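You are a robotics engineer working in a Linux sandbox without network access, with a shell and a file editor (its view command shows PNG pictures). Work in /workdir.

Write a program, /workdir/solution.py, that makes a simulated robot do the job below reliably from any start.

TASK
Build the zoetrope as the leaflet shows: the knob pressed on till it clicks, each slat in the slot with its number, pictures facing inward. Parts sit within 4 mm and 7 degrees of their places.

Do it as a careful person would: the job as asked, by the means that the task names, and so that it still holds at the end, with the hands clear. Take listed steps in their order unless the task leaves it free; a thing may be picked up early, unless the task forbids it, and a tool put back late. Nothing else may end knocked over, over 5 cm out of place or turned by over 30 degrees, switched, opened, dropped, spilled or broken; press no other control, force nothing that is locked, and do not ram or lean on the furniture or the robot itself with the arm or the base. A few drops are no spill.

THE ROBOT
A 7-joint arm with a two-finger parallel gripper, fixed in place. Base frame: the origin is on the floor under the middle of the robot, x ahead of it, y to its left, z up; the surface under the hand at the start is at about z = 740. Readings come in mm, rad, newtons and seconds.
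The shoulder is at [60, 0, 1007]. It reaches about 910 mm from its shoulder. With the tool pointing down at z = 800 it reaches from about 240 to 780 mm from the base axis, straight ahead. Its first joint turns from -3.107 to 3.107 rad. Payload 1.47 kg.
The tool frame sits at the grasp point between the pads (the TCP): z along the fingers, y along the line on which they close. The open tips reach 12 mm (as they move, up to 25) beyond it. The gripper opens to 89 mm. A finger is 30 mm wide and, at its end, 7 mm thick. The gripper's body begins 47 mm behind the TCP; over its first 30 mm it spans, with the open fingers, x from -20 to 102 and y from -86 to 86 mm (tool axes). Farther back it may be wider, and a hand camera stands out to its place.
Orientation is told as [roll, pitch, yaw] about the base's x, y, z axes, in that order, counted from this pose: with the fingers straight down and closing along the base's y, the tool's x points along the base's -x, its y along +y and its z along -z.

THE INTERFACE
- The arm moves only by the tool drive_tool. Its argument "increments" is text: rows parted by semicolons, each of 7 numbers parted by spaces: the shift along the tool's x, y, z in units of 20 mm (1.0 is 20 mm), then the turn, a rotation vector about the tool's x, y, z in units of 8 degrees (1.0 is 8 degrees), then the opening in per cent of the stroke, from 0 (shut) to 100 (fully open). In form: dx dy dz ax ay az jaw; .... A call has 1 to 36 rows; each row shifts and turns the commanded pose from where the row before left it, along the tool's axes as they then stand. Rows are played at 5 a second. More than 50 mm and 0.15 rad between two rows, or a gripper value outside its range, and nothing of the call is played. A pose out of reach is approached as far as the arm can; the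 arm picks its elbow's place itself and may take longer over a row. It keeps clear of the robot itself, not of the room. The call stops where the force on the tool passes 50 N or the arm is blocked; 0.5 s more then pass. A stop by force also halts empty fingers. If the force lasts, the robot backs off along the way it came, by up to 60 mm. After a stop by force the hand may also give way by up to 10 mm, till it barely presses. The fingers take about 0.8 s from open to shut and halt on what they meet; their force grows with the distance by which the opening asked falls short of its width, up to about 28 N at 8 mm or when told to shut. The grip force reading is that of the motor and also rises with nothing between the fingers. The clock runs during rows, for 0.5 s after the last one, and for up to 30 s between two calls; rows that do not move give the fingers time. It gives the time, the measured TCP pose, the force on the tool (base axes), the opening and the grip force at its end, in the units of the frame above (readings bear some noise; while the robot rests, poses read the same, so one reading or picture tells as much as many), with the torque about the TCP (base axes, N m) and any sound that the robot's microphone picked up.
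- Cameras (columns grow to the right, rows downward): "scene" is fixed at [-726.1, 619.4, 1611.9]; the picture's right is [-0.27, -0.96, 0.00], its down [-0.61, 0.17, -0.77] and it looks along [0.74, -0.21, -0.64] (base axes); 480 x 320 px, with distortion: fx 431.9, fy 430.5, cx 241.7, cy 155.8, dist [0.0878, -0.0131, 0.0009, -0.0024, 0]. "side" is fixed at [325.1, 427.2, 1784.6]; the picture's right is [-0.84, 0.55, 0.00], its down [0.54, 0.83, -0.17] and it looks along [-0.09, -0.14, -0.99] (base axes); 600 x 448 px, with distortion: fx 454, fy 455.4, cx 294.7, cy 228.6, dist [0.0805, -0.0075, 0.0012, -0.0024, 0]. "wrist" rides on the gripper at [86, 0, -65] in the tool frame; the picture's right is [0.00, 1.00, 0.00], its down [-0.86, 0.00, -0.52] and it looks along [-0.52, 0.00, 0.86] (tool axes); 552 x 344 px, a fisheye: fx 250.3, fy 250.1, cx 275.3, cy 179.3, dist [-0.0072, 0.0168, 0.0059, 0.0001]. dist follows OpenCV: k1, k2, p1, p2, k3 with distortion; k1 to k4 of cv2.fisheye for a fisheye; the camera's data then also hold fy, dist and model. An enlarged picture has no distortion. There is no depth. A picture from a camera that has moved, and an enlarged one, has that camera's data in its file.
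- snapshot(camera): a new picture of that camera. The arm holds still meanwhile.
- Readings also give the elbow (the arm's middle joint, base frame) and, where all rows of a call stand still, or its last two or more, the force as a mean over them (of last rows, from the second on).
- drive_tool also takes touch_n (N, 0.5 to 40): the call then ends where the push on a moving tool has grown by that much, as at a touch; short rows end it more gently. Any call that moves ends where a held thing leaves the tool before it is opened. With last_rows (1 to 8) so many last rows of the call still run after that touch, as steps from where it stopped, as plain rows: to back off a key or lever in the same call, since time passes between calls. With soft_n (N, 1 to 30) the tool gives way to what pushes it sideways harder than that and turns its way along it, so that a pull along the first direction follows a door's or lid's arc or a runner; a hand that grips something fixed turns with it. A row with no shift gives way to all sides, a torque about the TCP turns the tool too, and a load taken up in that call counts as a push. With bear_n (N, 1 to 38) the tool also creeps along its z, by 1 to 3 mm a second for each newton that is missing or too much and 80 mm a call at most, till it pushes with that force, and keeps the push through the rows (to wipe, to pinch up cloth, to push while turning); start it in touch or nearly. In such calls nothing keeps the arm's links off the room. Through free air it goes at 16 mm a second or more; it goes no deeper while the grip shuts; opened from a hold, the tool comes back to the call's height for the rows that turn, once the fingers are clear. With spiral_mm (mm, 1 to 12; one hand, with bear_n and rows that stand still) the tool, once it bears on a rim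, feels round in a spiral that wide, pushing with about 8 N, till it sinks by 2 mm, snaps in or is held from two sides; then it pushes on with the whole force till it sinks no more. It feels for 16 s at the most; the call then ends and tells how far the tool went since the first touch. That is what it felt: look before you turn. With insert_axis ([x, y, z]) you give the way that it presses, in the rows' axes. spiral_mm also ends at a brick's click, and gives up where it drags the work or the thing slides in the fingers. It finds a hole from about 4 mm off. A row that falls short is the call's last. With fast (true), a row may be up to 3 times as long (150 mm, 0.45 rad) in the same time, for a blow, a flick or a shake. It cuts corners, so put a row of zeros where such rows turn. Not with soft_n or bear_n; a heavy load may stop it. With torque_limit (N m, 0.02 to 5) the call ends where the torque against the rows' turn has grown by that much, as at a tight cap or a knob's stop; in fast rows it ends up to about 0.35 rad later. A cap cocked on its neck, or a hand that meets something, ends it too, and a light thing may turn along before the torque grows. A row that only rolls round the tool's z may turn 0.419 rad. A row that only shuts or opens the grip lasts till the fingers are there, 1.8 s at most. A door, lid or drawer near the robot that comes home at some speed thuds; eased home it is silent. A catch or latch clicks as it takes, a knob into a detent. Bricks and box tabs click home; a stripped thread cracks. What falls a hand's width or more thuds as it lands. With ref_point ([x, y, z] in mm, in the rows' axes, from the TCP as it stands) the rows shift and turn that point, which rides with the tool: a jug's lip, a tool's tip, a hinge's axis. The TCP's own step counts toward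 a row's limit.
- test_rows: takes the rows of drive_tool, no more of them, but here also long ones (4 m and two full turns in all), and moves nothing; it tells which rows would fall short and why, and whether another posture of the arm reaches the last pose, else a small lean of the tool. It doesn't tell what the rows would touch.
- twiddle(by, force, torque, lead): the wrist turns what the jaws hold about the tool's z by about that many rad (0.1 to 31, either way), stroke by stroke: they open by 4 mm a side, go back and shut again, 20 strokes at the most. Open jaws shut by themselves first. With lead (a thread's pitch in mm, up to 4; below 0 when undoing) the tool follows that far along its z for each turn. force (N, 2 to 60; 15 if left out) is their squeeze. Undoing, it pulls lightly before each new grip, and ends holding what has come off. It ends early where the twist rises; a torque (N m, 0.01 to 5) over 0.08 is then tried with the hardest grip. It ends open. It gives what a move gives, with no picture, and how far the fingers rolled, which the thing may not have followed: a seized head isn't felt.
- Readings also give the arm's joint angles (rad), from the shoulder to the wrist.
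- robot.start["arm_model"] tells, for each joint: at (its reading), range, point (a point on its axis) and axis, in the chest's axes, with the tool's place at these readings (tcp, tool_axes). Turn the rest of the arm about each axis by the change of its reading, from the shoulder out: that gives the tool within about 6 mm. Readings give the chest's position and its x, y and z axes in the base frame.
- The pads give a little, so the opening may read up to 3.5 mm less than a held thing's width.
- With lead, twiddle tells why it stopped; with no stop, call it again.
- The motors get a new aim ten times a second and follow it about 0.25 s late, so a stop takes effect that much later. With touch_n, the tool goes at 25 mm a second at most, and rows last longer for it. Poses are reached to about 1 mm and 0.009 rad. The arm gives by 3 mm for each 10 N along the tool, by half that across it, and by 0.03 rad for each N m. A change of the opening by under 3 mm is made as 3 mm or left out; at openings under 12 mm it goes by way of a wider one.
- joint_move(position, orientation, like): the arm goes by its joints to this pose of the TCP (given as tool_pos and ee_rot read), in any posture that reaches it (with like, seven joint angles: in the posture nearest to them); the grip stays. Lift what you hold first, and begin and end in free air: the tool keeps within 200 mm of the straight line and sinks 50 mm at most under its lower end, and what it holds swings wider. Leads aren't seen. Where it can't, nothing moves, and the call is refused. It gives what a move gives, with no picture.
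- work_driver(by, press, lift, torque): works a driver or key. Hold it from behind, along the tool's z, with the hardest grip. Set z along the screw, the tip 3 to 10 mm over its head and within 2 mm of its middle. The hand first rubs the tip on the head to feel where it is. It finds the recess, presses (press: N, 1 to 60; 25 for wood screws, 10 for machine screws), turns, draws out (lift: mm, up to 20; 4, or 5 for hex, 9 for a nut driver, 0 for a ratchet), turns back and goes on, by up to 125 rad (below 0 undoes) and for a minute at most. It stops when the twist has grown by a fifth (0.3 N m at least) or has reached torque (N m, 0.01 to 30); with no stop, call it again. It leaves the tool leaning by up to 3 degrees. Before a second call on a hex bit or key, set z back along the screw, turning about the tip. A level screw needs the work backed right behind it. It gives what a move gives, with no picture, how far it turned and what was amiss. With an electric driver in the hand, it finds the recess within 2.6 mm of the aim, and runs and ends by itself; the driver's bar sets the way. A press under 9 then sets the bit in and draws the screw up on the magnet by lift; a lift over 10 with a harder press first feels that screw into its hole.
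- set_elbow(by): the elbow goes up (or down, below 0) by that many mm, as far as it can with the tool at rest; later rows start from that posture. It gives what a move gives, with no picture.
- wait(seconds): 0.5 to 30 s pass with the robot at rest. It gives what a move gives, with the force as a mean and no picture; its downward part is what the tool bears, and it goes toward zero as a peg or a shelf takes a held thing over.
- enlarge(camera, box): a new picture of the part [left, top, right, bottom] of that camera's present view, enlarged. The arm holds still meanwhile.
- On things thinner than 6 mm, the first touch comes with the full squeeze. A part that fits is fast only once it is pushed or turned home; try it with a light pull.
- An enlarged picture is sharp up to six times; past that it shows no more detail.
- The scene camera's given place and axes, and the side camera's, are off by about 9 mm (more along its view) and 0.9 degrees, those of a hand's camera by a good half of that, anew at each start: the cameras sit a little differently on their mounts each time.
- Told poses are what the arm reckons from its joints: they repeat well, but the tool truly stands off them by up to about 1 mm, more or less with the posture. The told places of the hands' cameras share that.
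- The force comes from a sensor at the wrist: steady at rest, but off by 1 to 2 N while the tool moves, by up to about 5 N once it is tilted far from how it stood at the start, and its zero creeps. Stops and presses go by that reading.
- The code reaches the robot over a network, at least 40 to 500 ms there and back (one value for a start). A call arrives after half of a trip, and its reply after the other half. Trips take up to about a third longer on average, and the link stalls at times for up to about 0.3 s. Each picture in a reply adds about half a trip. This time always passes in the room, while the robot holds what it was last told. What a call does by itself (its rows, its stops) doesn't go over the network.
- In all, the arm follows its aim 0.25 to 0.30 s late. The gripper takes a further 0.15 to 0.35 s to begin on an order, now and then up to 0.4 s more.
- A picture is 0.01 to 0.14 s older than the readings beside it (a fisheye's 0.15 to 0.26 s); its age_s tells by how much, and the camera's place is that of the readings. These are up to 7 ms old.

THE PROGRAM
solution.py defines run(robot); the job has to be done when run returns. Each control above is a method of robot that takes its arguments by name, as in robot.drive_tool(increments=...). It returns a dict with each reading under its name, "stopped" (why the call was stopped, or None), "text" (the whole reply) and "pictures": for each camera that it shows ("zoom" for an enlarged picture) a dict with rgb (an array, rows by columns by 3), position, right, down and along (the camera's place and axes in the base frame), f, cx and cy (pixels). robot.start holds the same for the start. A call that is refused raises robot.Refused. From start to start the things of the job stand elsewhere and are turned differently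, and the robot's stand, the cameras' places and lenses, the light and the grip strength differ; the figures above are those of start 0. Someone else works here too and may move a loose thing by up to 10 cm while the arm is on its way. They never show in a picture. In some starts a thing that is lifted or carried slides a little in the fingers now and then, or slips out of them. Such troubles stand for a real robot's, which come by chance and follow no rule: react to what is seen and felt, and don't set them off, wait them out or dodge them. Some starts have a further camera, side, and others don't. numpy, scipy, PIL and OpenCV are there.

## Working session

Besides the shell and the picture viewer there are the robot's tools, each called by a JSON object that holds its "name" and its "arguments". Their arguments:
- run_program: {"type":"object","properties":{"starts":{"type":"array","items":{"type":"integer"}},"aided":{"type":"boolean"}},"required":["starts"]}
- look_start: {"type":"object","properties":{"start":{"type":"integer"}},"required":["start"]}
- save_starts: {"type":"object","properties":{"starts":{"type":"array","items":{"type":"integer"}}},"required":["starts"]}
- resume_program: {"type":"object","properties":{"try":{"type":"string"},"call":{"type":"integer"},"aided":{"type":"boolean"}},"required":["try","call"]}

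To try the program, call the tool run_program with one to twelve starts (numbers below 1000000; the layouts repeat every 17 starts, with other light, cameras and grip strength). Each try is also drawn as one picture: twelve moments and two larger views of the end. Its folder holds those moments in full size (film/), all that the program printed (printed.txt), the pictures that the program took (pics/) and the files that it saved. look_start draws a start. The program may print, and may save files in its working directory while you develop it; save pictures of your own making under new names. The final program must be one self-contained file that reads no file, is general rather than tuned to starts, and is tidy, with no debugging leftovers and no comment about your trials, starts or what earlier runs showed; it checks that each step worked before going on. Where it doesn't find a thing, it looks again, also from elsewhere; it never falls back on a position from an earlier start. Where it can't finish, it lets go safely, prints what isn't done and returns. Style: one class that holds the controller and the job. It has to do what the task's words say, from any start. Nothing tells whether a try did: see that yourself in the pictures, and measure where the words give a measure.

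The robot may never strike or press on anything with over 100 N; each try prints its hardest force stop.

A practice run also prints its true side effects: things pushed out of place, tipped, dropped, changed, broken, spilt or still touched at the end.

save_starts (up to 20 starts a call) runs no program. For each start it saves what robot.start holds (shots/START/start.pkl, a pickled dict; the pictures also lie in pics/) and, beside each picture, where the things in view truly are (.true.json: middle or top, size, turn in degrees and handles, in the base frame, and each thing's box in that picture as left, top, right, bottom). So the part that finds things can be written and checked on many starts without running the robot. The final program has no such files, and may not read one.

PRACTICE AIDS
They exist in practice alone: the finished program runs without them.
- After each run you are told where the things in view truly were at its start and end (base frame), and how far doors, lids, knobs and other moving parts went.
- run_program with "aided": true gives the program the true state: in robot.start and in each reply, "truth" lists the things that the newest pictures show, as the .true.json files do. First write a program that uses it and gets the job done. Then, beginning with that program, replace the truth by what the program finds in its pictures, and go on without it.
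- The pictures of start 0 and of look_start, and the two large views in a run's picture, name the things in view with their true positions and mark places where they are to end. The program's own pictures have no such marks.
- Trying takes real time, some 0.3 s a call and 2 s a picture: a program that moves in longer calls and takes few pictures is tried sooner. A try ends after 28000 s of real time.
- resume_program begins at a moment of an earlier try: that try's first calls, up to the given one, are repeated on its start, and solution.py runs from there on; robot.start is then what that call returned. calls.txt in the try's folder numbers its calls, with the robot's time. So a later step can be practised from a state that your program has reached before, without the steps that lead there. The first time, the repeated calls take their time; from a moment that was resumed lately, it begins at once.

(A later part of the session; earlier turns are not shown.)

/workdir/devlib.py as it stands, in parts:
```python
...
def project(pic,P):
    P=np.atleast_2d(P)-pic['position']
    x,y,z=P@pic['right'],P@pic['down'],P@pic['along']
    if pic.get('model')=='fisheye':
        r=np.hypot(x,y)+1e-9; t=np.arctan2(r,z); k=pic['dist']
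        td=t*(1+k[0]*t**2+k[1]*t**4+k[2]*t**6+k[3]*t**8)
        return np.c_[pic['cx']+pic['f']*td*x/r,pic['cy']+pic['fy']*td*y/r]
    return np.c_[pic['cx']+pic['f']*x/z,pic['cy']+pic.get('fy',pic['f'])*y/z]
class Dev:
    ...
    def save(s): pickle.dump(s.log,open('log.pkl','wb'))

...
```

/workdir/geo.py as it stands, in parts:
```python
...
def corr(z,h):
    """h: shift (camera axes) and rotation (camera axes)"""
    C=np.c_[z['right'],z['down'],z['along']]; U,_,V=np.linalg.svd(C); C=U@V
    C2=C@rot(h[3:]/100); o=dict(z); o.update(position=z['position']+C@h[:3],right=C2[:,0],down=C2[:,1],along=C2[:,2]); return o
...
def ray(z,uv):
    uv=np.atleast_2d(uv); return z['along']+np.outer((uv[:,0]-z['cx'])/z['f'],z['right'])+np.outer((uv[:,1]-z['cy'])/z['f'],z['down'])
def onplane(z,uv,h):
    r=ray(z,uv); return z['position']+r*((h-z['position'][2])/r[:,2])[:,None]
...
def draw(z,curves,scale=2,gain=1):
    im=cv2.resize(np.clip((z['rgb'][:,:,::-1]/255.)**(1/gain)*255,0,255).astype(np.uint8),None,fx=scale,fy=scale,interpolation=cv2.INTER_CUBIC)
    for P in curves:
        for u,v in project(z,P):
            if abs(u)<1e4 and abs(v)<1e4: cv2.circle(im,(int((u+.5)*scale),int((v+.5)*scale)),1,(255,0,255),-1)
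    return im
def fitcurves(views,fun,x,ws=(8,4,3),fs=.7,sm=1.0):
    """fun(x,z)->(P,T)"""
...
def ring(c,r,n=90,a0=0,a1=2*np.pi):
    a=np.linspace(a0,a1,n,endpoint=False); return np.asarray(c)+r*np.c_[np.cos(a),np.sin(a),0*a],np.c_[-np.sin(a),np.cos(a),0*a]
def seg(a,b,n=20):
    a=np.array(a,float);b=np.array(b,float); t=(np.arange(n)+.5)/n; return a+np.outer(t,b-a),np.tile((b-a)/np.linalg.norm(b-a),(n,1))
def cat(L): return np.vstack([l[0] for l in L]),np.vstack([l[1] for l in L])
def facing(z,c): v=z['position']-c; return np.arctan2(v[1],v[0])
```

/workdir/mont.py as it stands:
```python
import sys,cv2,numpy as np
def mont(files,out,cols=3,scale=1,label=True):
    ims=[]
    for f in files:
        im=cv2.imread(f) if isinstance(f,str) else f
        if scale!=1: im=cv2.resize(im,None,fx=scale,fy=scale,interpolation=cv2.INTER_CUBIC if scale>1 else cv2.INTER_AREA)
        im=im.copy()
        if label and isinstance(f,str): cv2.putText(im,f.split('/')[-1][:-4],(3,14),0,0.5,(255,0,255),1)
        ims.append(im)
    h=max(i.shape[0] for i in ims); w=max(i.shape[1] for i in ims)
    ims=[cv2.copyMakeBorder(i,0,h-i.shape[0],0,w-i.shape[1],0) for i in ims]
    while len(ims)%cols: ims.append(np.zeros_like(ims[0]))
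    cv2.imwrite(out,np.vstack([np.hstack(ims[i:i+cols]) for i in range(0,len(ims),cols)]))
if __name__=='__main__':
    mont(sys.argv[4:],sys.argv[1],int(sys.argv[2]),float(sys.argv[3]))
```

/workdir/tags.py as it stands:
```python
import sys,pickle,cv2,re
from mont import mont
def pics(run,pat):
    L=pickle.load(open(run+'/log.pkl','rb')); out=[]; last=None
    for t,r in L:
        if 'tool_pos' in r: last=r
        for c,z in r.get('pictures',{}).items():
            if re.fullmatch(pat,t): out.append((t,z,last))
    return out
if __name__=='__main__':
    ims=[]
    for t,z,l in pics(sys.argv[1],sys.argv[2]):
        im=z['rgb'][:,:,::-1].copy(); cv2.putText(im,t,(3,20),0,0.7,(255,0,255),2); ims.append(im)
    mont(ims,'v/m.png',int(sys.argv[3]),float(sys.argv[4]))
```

View /workdir/v/m.png

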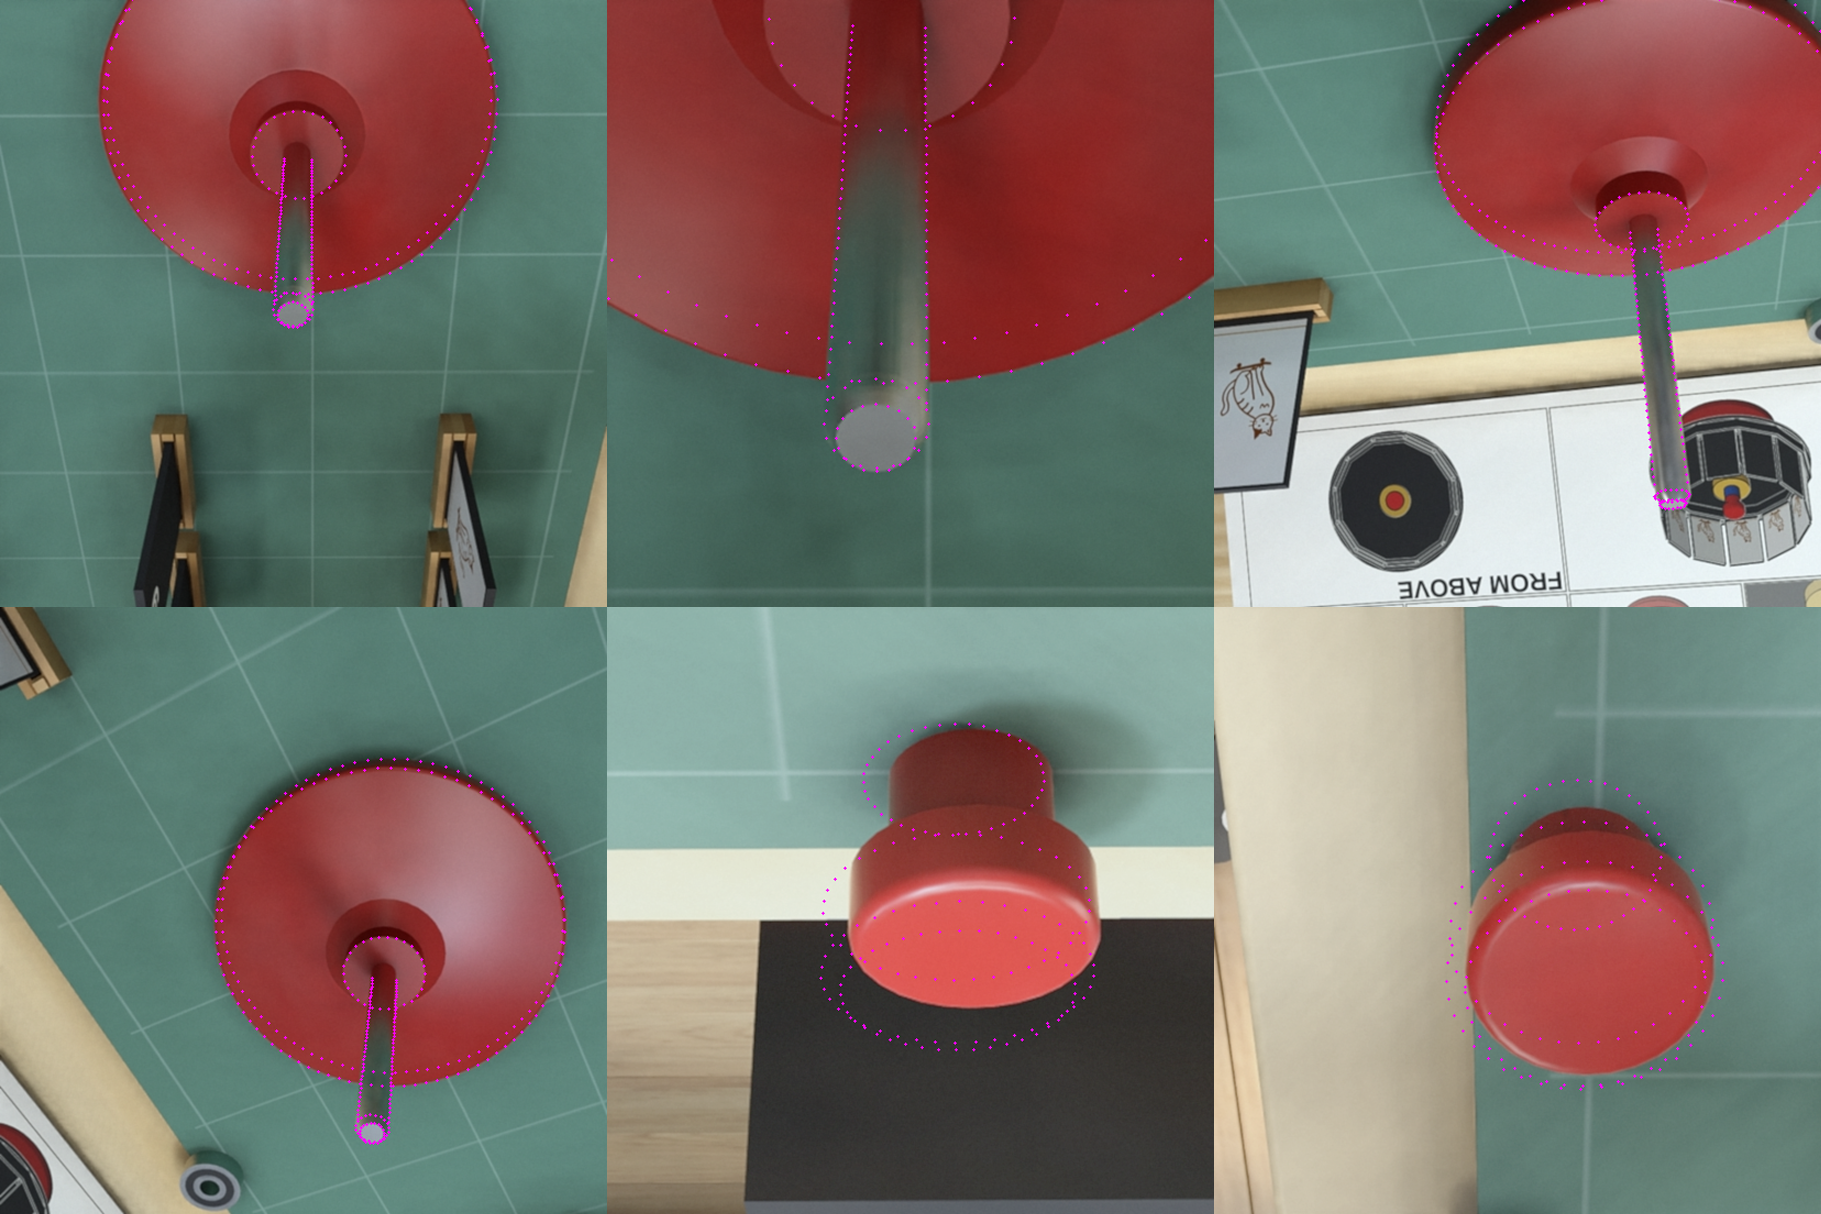

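```bash
cd /workdir; cat > m2.py <<'E'
from geo import *
from mont import mont
h=np.load('h8.npy')
G=lambda pat:[corr(z,h) for t,z,l in pics('runs/006_start8',pat)]
K=G('knob')
def sides(z,c,r,z0,z1,n=15):
    f=facing(z,np.r_[c,0]); d=np.hypot(*(z['position'][:2]-c)); al=np.arccos(r/d)
    return cat([seg([*(c+r*np.array([np.cos(f+s*al),np.sin(f+s*al)])),z0],[*(c+r*np.array([np.cos(f+s*al),np.sin(f+s*al)])),z1],n) for s in (1,-1)])
def kn(x,z):
    c=x[:2]; f=facing(z,np.r_[c,0])
    L=[ring([*c,749.2],x[2],30,f-.9,f+.9),ring([*c,x[4]],x[3],30,f-1.3,f+1.3),ring([*c,x[5]],x[6],40,f+1.8,f+2*np.pi-1.8),sides(z,c,x[3],x[4],x[5]-1)]
    if z is K[0]: L.append(sides(z,c,x[2],750,756))
    return cat(L)
x,r=fitcurves(K,kn,[290.5,181,9,12.5,761,772,12.2],(25,15,8,5,3)); print('knob',x,r)
ims=[draw(z,[kn(x,z)[0]],1,1.5) for z in K]
T=G('tt|slot.*|hub'); 
x,r=fitcurves([T[0],T[5]],lambda x,z:cat([ring(x[:3],x[3]),ring(x[:3],x[4])]),[494.5,344.5,778,15,4.3],(8,5,3)); print('hub',x,r); c=x[:2]
x,r=fitcurves([T[5]],lambda x,z:ring([*c,x[0]],15,30,facing(z,np.r_[c,0])-1,facing(z,np.r_[c,0])+1),[754],(20,8,5,3)); print('floor',x,r)
def poly(a,hh,th,n=14,k=range(12),f=.75):
    L=[]
    for i in k:
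        t=th+i*np.pi/6; u=np.array([np.cos(t),np.sin(t),0]); v=np.array([-u[1],u[0],0]); m=np.r_[c,hh]+a*u; e=a*np.tan(np.pi/12)*f
        L.append(seg(m-e*v,m+e*v,n))
    return cat(L)
np.save('ttc.npy',c)
print(onplane(T[1],[(318,130),(345,130),(430,130),(460,130)],767)-np.r_[c,0])
ims+=[draw(z,[],1,2.2) for z in T[:4]]
mont(ims[:2],'v/m.png',3,1)
# rectified cross sections
out=[]
for z in T[1:5]:
    P=np.r_[c,767]+([-85,0,0] if z is not T[4] else [0,-85,0])
    u,v=project(z,P)[0].astype(int); print(z['position']-P)
    im=draw(z,[],3,2.2); out.append(im[300:1300,300:1400] if z is not T[1] else im[300:1300,500:1600])
mont(out,'v/m2.png',2,.8)
E
python3 m2.py
```

```text
knob [291.87 178.02   8.72  12.9  762.46 771.03  12.66] 0.40762401884558347
hub [494.22 343.54 778.5   14.96   4.25] 0.1861504617817967
floor [754.51] 0.16149726871218062
[[ -89.24  -14.57  767.  ]
 [ -92.09  -14.64  767.  ]
 [-100.91  -14.83  767.  ]
 [-103.96  -14.89  767.  ]]
[-51.21 -91.32 121.54]
[ -1.7   75.99 126.3 ]
[ 73.75   2.27 126.67]
[   0.81 -112.35   94.17]
```

View /workdir/v/m2.png

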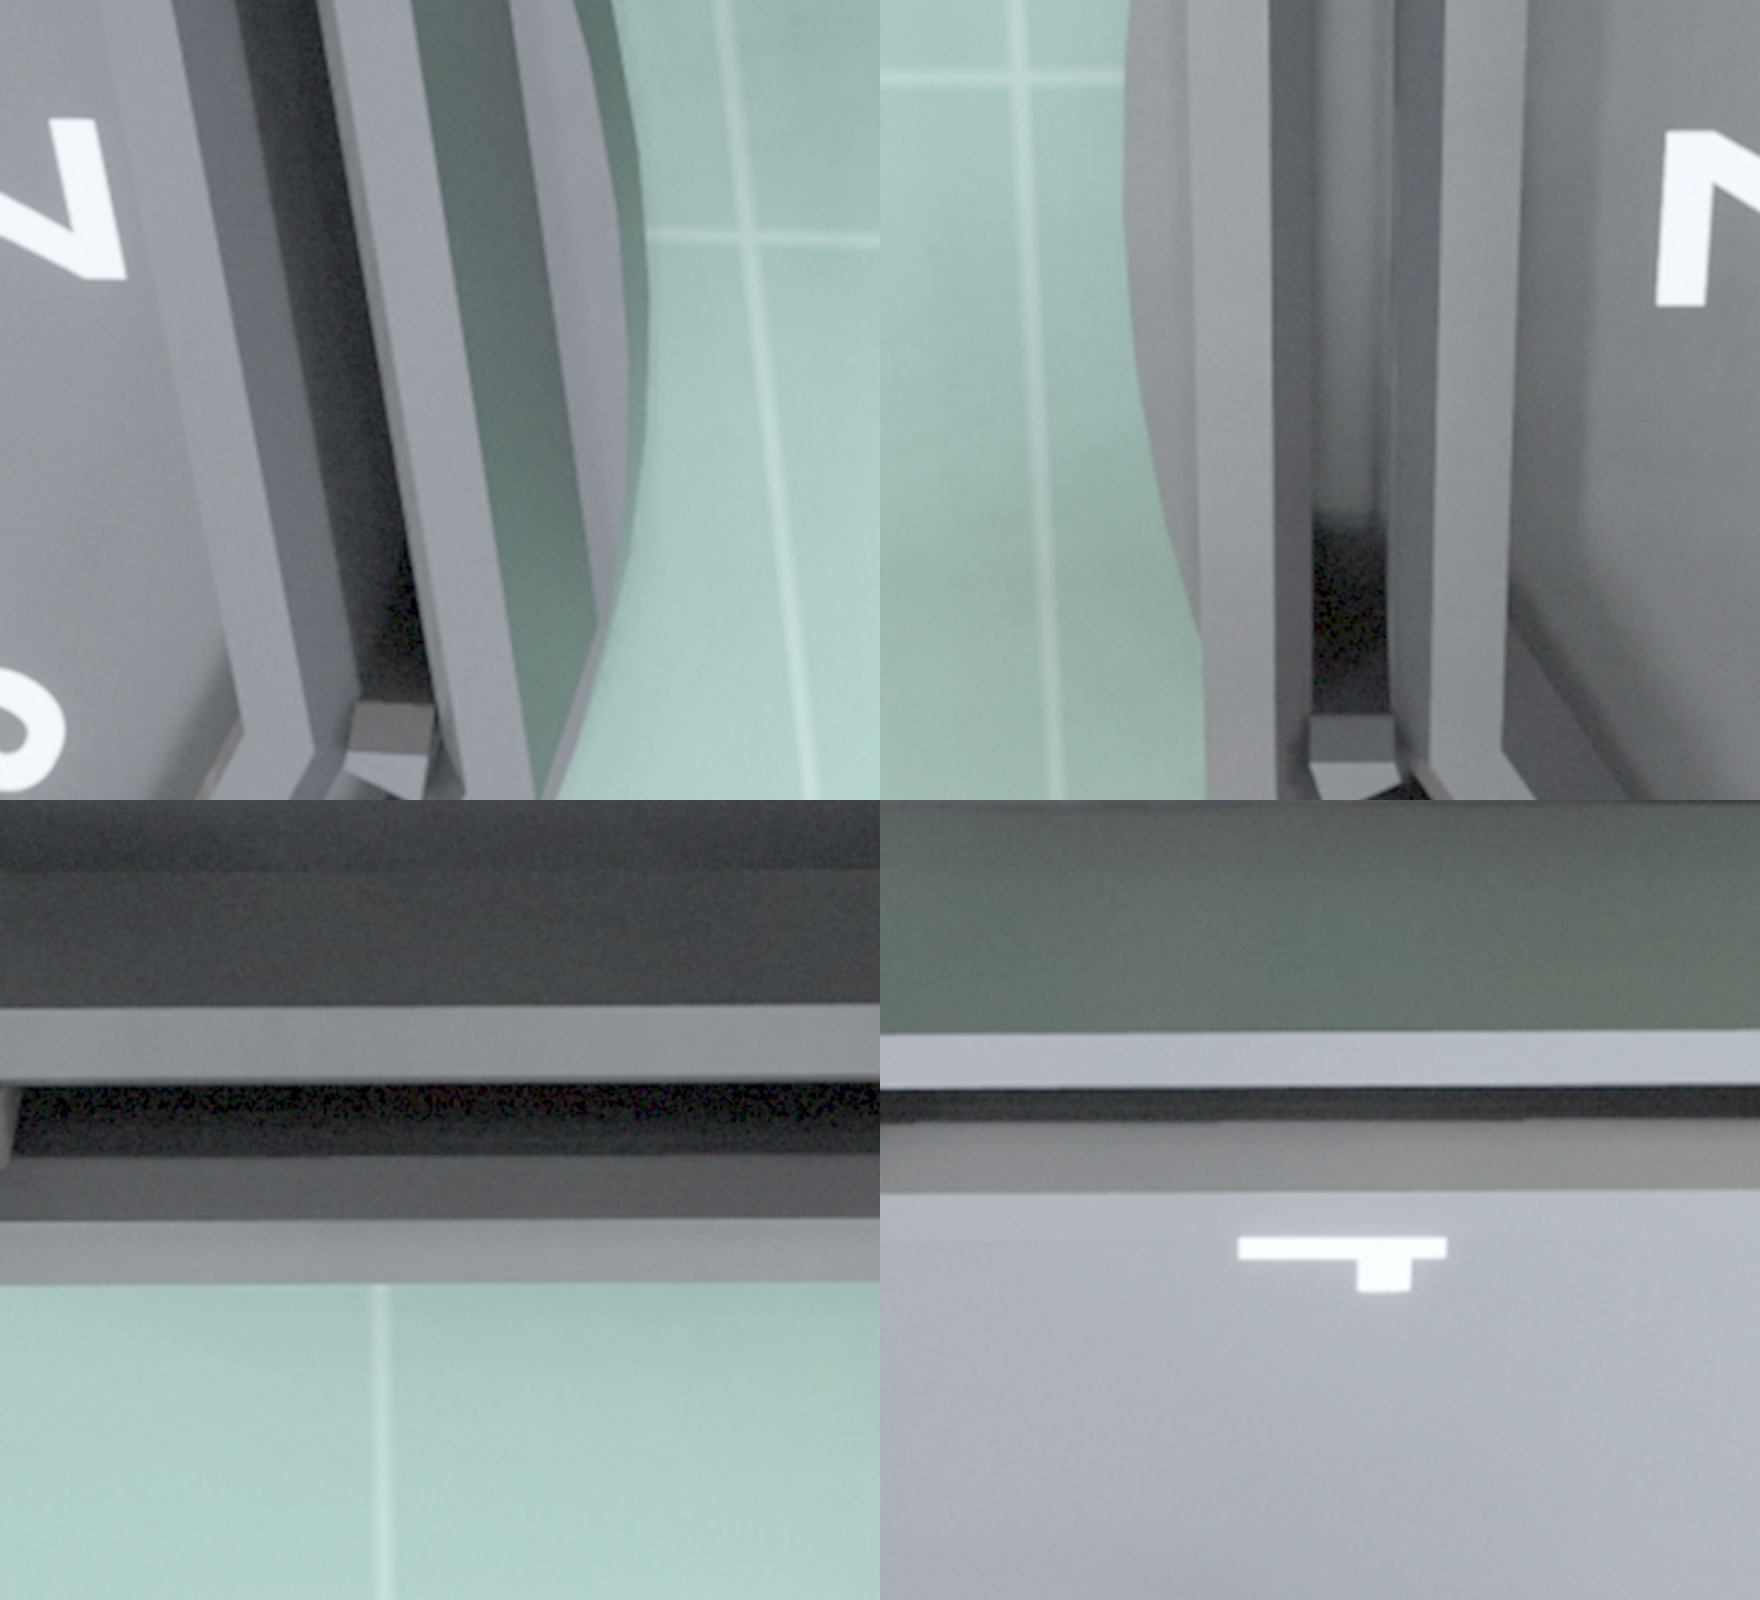

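```bash
cd /workdir; cat > m3.py <<'E'
from geo import *
from mont import mont
h=np.load('h8.npy'); c=np.load('ttc.npy')
G=lambda pat:[corr(z,h) for t,z,l in pics('runs/006_start8',pat)]
T=G('tt|slot.*|hub')
def src(i,x,y):
    ox,oy={1:(0,0),2:(880,0),3:(0,800),4:(880,800)}[i]
    return ((x-ox)/.8+(500 if i==1 else 300)+.5)/3-.5,((y-oy)/.8+300+.5)/3-.5
def line(i,x,y):
    z=T[i]; r=ray(z,src(i,x,y))[0]; p=z['position']-np.r_[c,749.3]
    u=np.array([-1,0,0]) if i<4 else np.array([0,-1,0])
    return np.array([p@u,p[2]]),np.array([r@u,r[2]])
def inter(L):
    A=[];b=[]
    for l in L:
        p,d=line(*l); n=np.array([d[1],-d[0]])/np.linalg.norm(d); A.append(n); b.append(n@p)
    x=np.linalg.lstsq(np.array(A),np.array(b),rcond=None)[0]; return x,np.array(A)@x-b
print('outer top',inter([(2,1192,300),(3,400,1283),(4,1300,1031)]))
print('mouth outer',inter([(2,1270,300),(3,400,1220),(4,1300,1087)]))
print('chamf outer',inter([(2,1314,300),(3,400,1156)]))
print('chamf inner',inter([(2,1392,300),(4,1300,1119)]))
print('mouth inner',inter([(2,1440,300),(3,400,1082),(4,1300,1191)]))
print('inner top',inter([(2,1520,300),(3,400,1006),(4,1300,1236)]))
for hh in [767.3,765.3]: print(onplane(T[2],[src(2,1312,765),src(2,1398,765),src(2,1312,715),src(2,1392,715)],hh)-np.r_[c,0])
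print(onplane(T[2],[src(2,1124,170)],754.3)-np.r_[c,0])
# ortho view of the turntable floor
z=T[0]; g=np.arange(-100,100,.25); X,Y=np.meshgrid(g,-g); uv=project(z,np.c_[X.ravel()+c[0],Y.ravel()+c[1],np.full(X.size,754.4)]).astype(np.float32).reshape(800,800,2)
ims=[cv2.remap(z['rgb'][:,:,::-1],uv[...,0],uv[...,1],cv2.INTER_CUBIC)]
F=pics('runs/006_start8','fing.*')
for t,z,l in [F[2],F[4],F[6]]:
    ims.append(draw(z,[],1.45,2.2))
mont(ims,'v/m.png',2,1)
E
python3 m3.py
```

```text
outer top (array([91.84, 18.39]), array([ 0.01, -0.  , -0.  ]))
mouth outer (array([88.5 , 18.54]), array([ 0.01, -0.01, -0.01]))
chamf outer (array([86.64, 16.21]), array([0., 0.]))
chamf inner (array([83.25, 15.88]), array([0., 0.]))
mouth inner (array([81.47, 18.56]), array([-0.18,  0.14,  0.1 ]))
inner top (array([78.01, 18.3 ]), array([-0.14,  0.11,  0.08]))
[[-86.78 -21.7  767.3 ]
 [-82.77 -21.71 767.3 ]
 [-86.78 -18.79 767.3 ]
 [-83.08 -18.8  767.3 ]]
[[-86.79 -23.25 765.3 ]
 [-82.71 -23.26 765.3 ]
 [-86.78 -20.29 765.3 ]
 [-83.03 -20.3  765.3 ]]
[[-95.38   2.76 754.3 ]]
```

View /workdir/v/m.png

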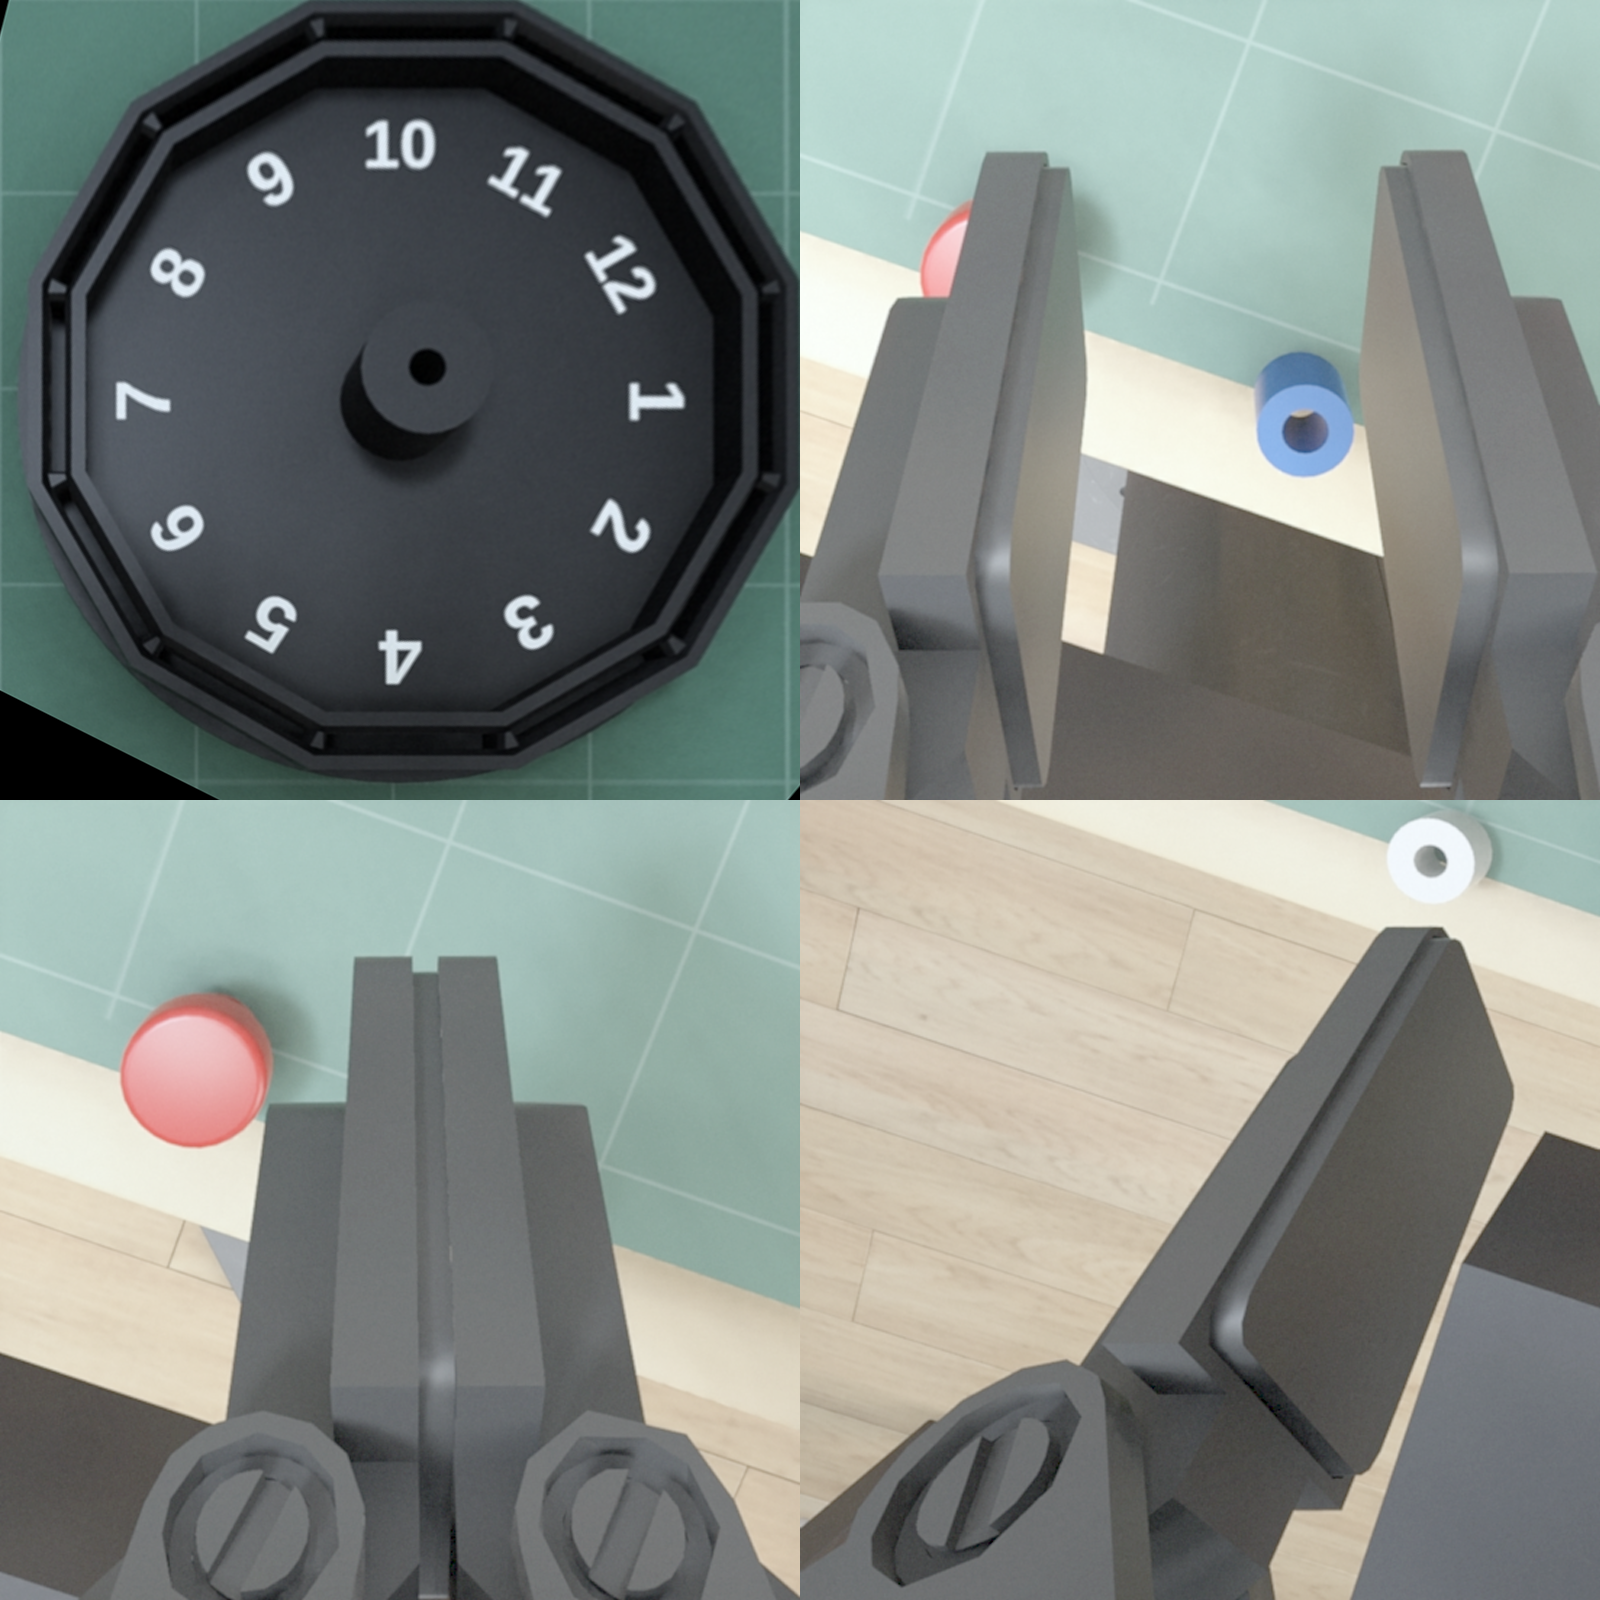

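```bash
cd /workdir
cat > core0.py <<'E'
import numpy as np, cv2, pickle
from scipy.spatial.transform import Rotation
DOWN=np.diag([-1.,1,-1]); UP=np.array([0,0,1.]); SH=np.array([60,0,1007.])
def rot(v): return Rotation.from_rotvec(v).as_matrix()
def rotvec(R): return Rotation.from_matrix(R).as_rotvec()
def wrap(a): return (a+np.pi)%(2*np.pi)-np.pi
def orient(h,lean=0.): return rot([0,0,h+np.pi])@DOWN@rot([0,lean,0])
def azim(p): return np.arctan2(p[1]-SH[1],p[0]-SH[0])
def split(p,R):
    az=azim(p); R=rot([0,0,-az])@R; ax=np.cross(-UP,R[:,2]); s=np.linalg.norm(ax)
    sw=ax/max(s,1e-9)*np.arctan2(s,-R[2,2]); x=rot(-sw)@R[:,0]
    return np.r_[np.hypot(*(p-SH)[:2]),az,p[2],sw[:2],np.arctan2(x[1],x[0])]
def join(q): return np.array([SH[0]+q[0]*np.cos(q[1]),SH[1]+q[0]*np.sin(q[1]),q[2]]),rot([0,0,q[1]])@rot([q[3],q[4],0])@orient(q[5])
class C:
    def __init__(s,robot):
        s.robot=robot; s.last=robot.start; s.log=[('start',dict(robot.start))]; s.jaw=100; s.sync()
    def sync(s): s.p=np.array(s.last['tool_pos'],float); s.R=Rotation.from_euler('xyz',s.last['ee_rot']).as_matrix()@DOWN
    def call(s,name,tag='',**k):
        r=getattr(s.robot,name)(**k); s.log.append((tag or name,dict(r)))
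        if 'tool_pos' in r: s.last=r
        return r
    def play(s,poses,hold=3,**k):
        rows=[]; p,R=s.p,s.R
        for q,Q in poses:
            rows.append(' '.join('%.5f'%v for v in [*(R.T@(q-p)/20),*(np.degrees(rotvec(R.T@Q))/8),s.jaw])); p,R=q,Q
        rows+=['0 0 0 0 0 0 %.2f'%s.jaw]*hold
        for i in range(0,len(rows),36):
            r=s.call('drive_tool',increments=';'.join(rows[i:i+36]),**k)
            if r['stopped'] or 'out of reach' in r['text']: print(r['stopped'],[l for l in r['text'].split('\n') if 'reach' in l]); s.sync(); return r
        s.p,s.R=p,R; return r
    def swing(s,p,R):
        a,b=split(s.p,s.R),split(np.array(p,float),R); d=b-a
        n=int(max(np.linalg.norm([d[0],d[1]*max(a[0],b[0]),d[2]])/45,(abs(d[1])+abs(d[5])+np.hypot(d[3],d[4]))/.14))+1
        return s.play([join(a+d*(i+1)/n) for i in range(n)])
def rays(pic,uv):
    K=np.array([[pic['f'],0,pic['cx']],[0,pic.get('fy',pic['f']),pic['cy']],[0,0,1.]])
    n=cv2.undistortPoints(np.array(uv,float).reshape(-1,1,2),K,np.array(pic.get('dist',[0]*5),float)).reshape(-1,2)
    return np.c_[n,np.ones(len(n))]@np.array([pic['right'],pic['down'],pic['along']])
def green(rgb):
    f=cv2.GaussianBlur(rgb,(0,0),1).astype(float)+4; r,g,b=f.transpose(2,0,1)
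    return (g>1.17*r)&(g>.95*b)&(g>30)
def rough_mat(pics):
    P=[]
    for pic in pics:
        m=cv2.morphologyEx(green(pic['rgb']).astype(np.uint8),cv2.MORPH_OPEN,np.ones((3,3)))
        n,lab,st,_=cv2.connectedComponentsWithStats(m); v,u=np.nonzero((lab>0)&(st[lab,4]>.1*st[1:,4].max()))
        r=rays(pic,np.c_[u,v]); P.append((pic['position']+r*((749-pic['position'][2])/r[:,2])[:,None])[:,:2])
    c,sz,a=cv2.minAreaRect(np.vstack(P).astype(np.float32)); a=np.radians(a+(90 if sz[0]>sz[1] else 0))
    if abs(wrap(a-azim(c)))>np.pi/2: a=wrap(a+np.pi)
    return np.array(c),a,sorted(sz)
E
python3 - <<'E'
import pickle,json,glob
from core0 import *
np.set_printoptions(precision=1,suppress=True)
for s in range(17):
    st=pickle.load(open(f'shots/{s}/start.pkl','rb'))
    th={x['name']:x for f in glob.glob(f'shots/{s}/pics/*.true.json') for x in json.load(open(f))['things']}
    t=th['picture slat nine']; a=np.radians(t['yaw']+90); M=rot([0,0,a])[:2,:2]
    o=[]
    for cams in (['scene'],['side']):
        c,aa,sz=rough_mat([st['pictures'][k] for k in cams]); o+=[M.T@(c-t['centre'][:2]),round(np.degrees(aa-a),1),np.array(sz)]
    print(s,*o)
E
```

```text
0 [ -0.8 162.6] -0.8 [328.3 720.2] [  8.3 145.1] -0.0 [327.6 735.7]
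1 [ 17.9 163.6] 0.3 [322.  716.2] [ -3.9 139. ] -0.4 [324.5 734.2]
2 [ -6.8 138.8] -0.6 [316.8 730.7] [  6.2 135.3] -0.2 [322.5 730.7]
3 [ 24.5 154.5] -0.1 [328.7 742.9] [  4.2 139.6] -0.1 [323.3 730.2]
4 [-22.8 155.3] -1.1 [316.  722.3] [  8. 149.] -0.1 [335.  750.2]
5 [  6.4 160.7] -0.4 [323.8 718.2] [  8.4 158.2] 0.2 [327.7 738.4]
6 [ -4.2 132.6] -0.0 [326.5 748. ] [  5.5 149.8] 0.1 [323.3 728.4]
7 [ 10.5 112.2] 1.5 [329.5 756.2] [ -4.9 149.8] -0.4 [326.8 735.4]
8 [  9.9 145.2] 0.1 [327.1 733.2] [ -6.7 127.7] 0.3 [318.2 694.8]
9 [ -6.5 163. ] -0.1 [323.5 723.9] [ -1.3 144.2] -0.4 [325.5 733.2]
10 [  0.6 162. ] 0.4 [313.4 712.5] [ 14.9 148.8] 0.2 [320.3 729.9]
11 [  3.4 124.3] 0.4 [324.8 743.4] [  5.  140.7] -0.1 [325.2 732.3]
12 [ -2.6 168.6] -0.7 [318.4 734.8] [  7.  139.8] 0.3 [319.8 730.2]
13 [  9.2 121. ] -0.3 [327.7 749.3] [ -2.9 141.2] 0.5 [324.8 735.5]
14 [  4.  153.7] -1.3 [324.  725.3] [  8.3 144.4] -0.2 [318.3 710.6]
15 [  6.5 152.3] 0.3 [316.1 721.6] [  2.4 154.6] -0.5 [323.6 732.8]
16 [  5.5 143.2] 0.1 [331.4 743.1] [ -2.  143.4] 0.5 [327.2 731.1]
```

```bash
cd /workdir; cat core0.py > solution.py; cat >> solution.py <<'E'
CT=np.array([86,0,-65.]); CR=np.array([[0,1,0],[-.856,0,-.517],[-.517,0,.856]]).T
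def zoom(d,P,size,tag):
    v=CR.T@(d.R.T@(P-d.p)-CT); r=np.hypot(*v[:2]); t=np.arctan2(r,v[2]); u=np.array([275.3,179.3])+250*t*v[:2]/r; h=250*np.arctan(size/2/np.linalg.norm(v))
    return d.call('enlarge',tag,camera='wrist',box=[int(max(0,u[0]-h)),int(max(0,u[1]-h)),int(min(552,u[0]+h)),int(min(344,u[1]+h))])['pictures']['zoom']
def run(robot):
    d=C(robot)
    c,a,_=rough_mat([robot.start['pictures']['scene']]); u=np.array([np.cos(a),np.sin(a),0]); v=np.array([-u[1],u[0],0]); c=np.r_[c,749]
    az=azim(d.p); p=np.array([60+420*np.cos(az),420*np.sin(az),1040]); R=orient(az)
    d.call('joint_move',position=p.tolist(),orientation=Rotation.from_matrix(R@DOWN).as_euler('xyz').tolist(),like=[az,-.3,0,2.1,0,1.3,0]); d.p,d.R=p,R
    R=orient(a,np.radians(15))
    for k in (-250,0,250):
        cam=c+k*v+[0,0,380]+20*u
        d.swing(cam-R@CT,R); d.call('snapshot','sfish',camera='wrist'); d.call('enlarge','survey',camera='wrist',box=[140,0,412,250])
    R=orient(a+np.pi/2,np.radians(20)); d.swing(c+240*v-60*u+[0,0,170],R)
    d.call('snapshot','ffish',camera='wrist')
    d.call('enlarge','fingL',camera='wrist',box=[110,215,230,335]); d.call('enlarge','fingR',camera='wrist',box=[322,215,442,335]); d.call('enlarge','fingB',camera='wrist',box=[110,130,440,344])
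    B=c+45*u+[0,0,75]
    for h,l in [(100,10),(0,0),(0,25),(-100,10),(-150,0)]:
        R=orient(azim(B)+np.radians(h),np.radians(l)); d.swing(B-R@(CT+CR[:,2]*200),R); zoom(d,B,170,'base')
    S=c-250*v+[0,0,60]; R=orient(a+np.radians(150),np.radians(0)); d.swing(S-40*u+[0,0,170],R); d.call('enlarge','slats',camera='wrist',box=[140,0,412,270])
    pickle.dump(d.log,open('log.pkl','wb'))
E
```

```text
(no output)
```

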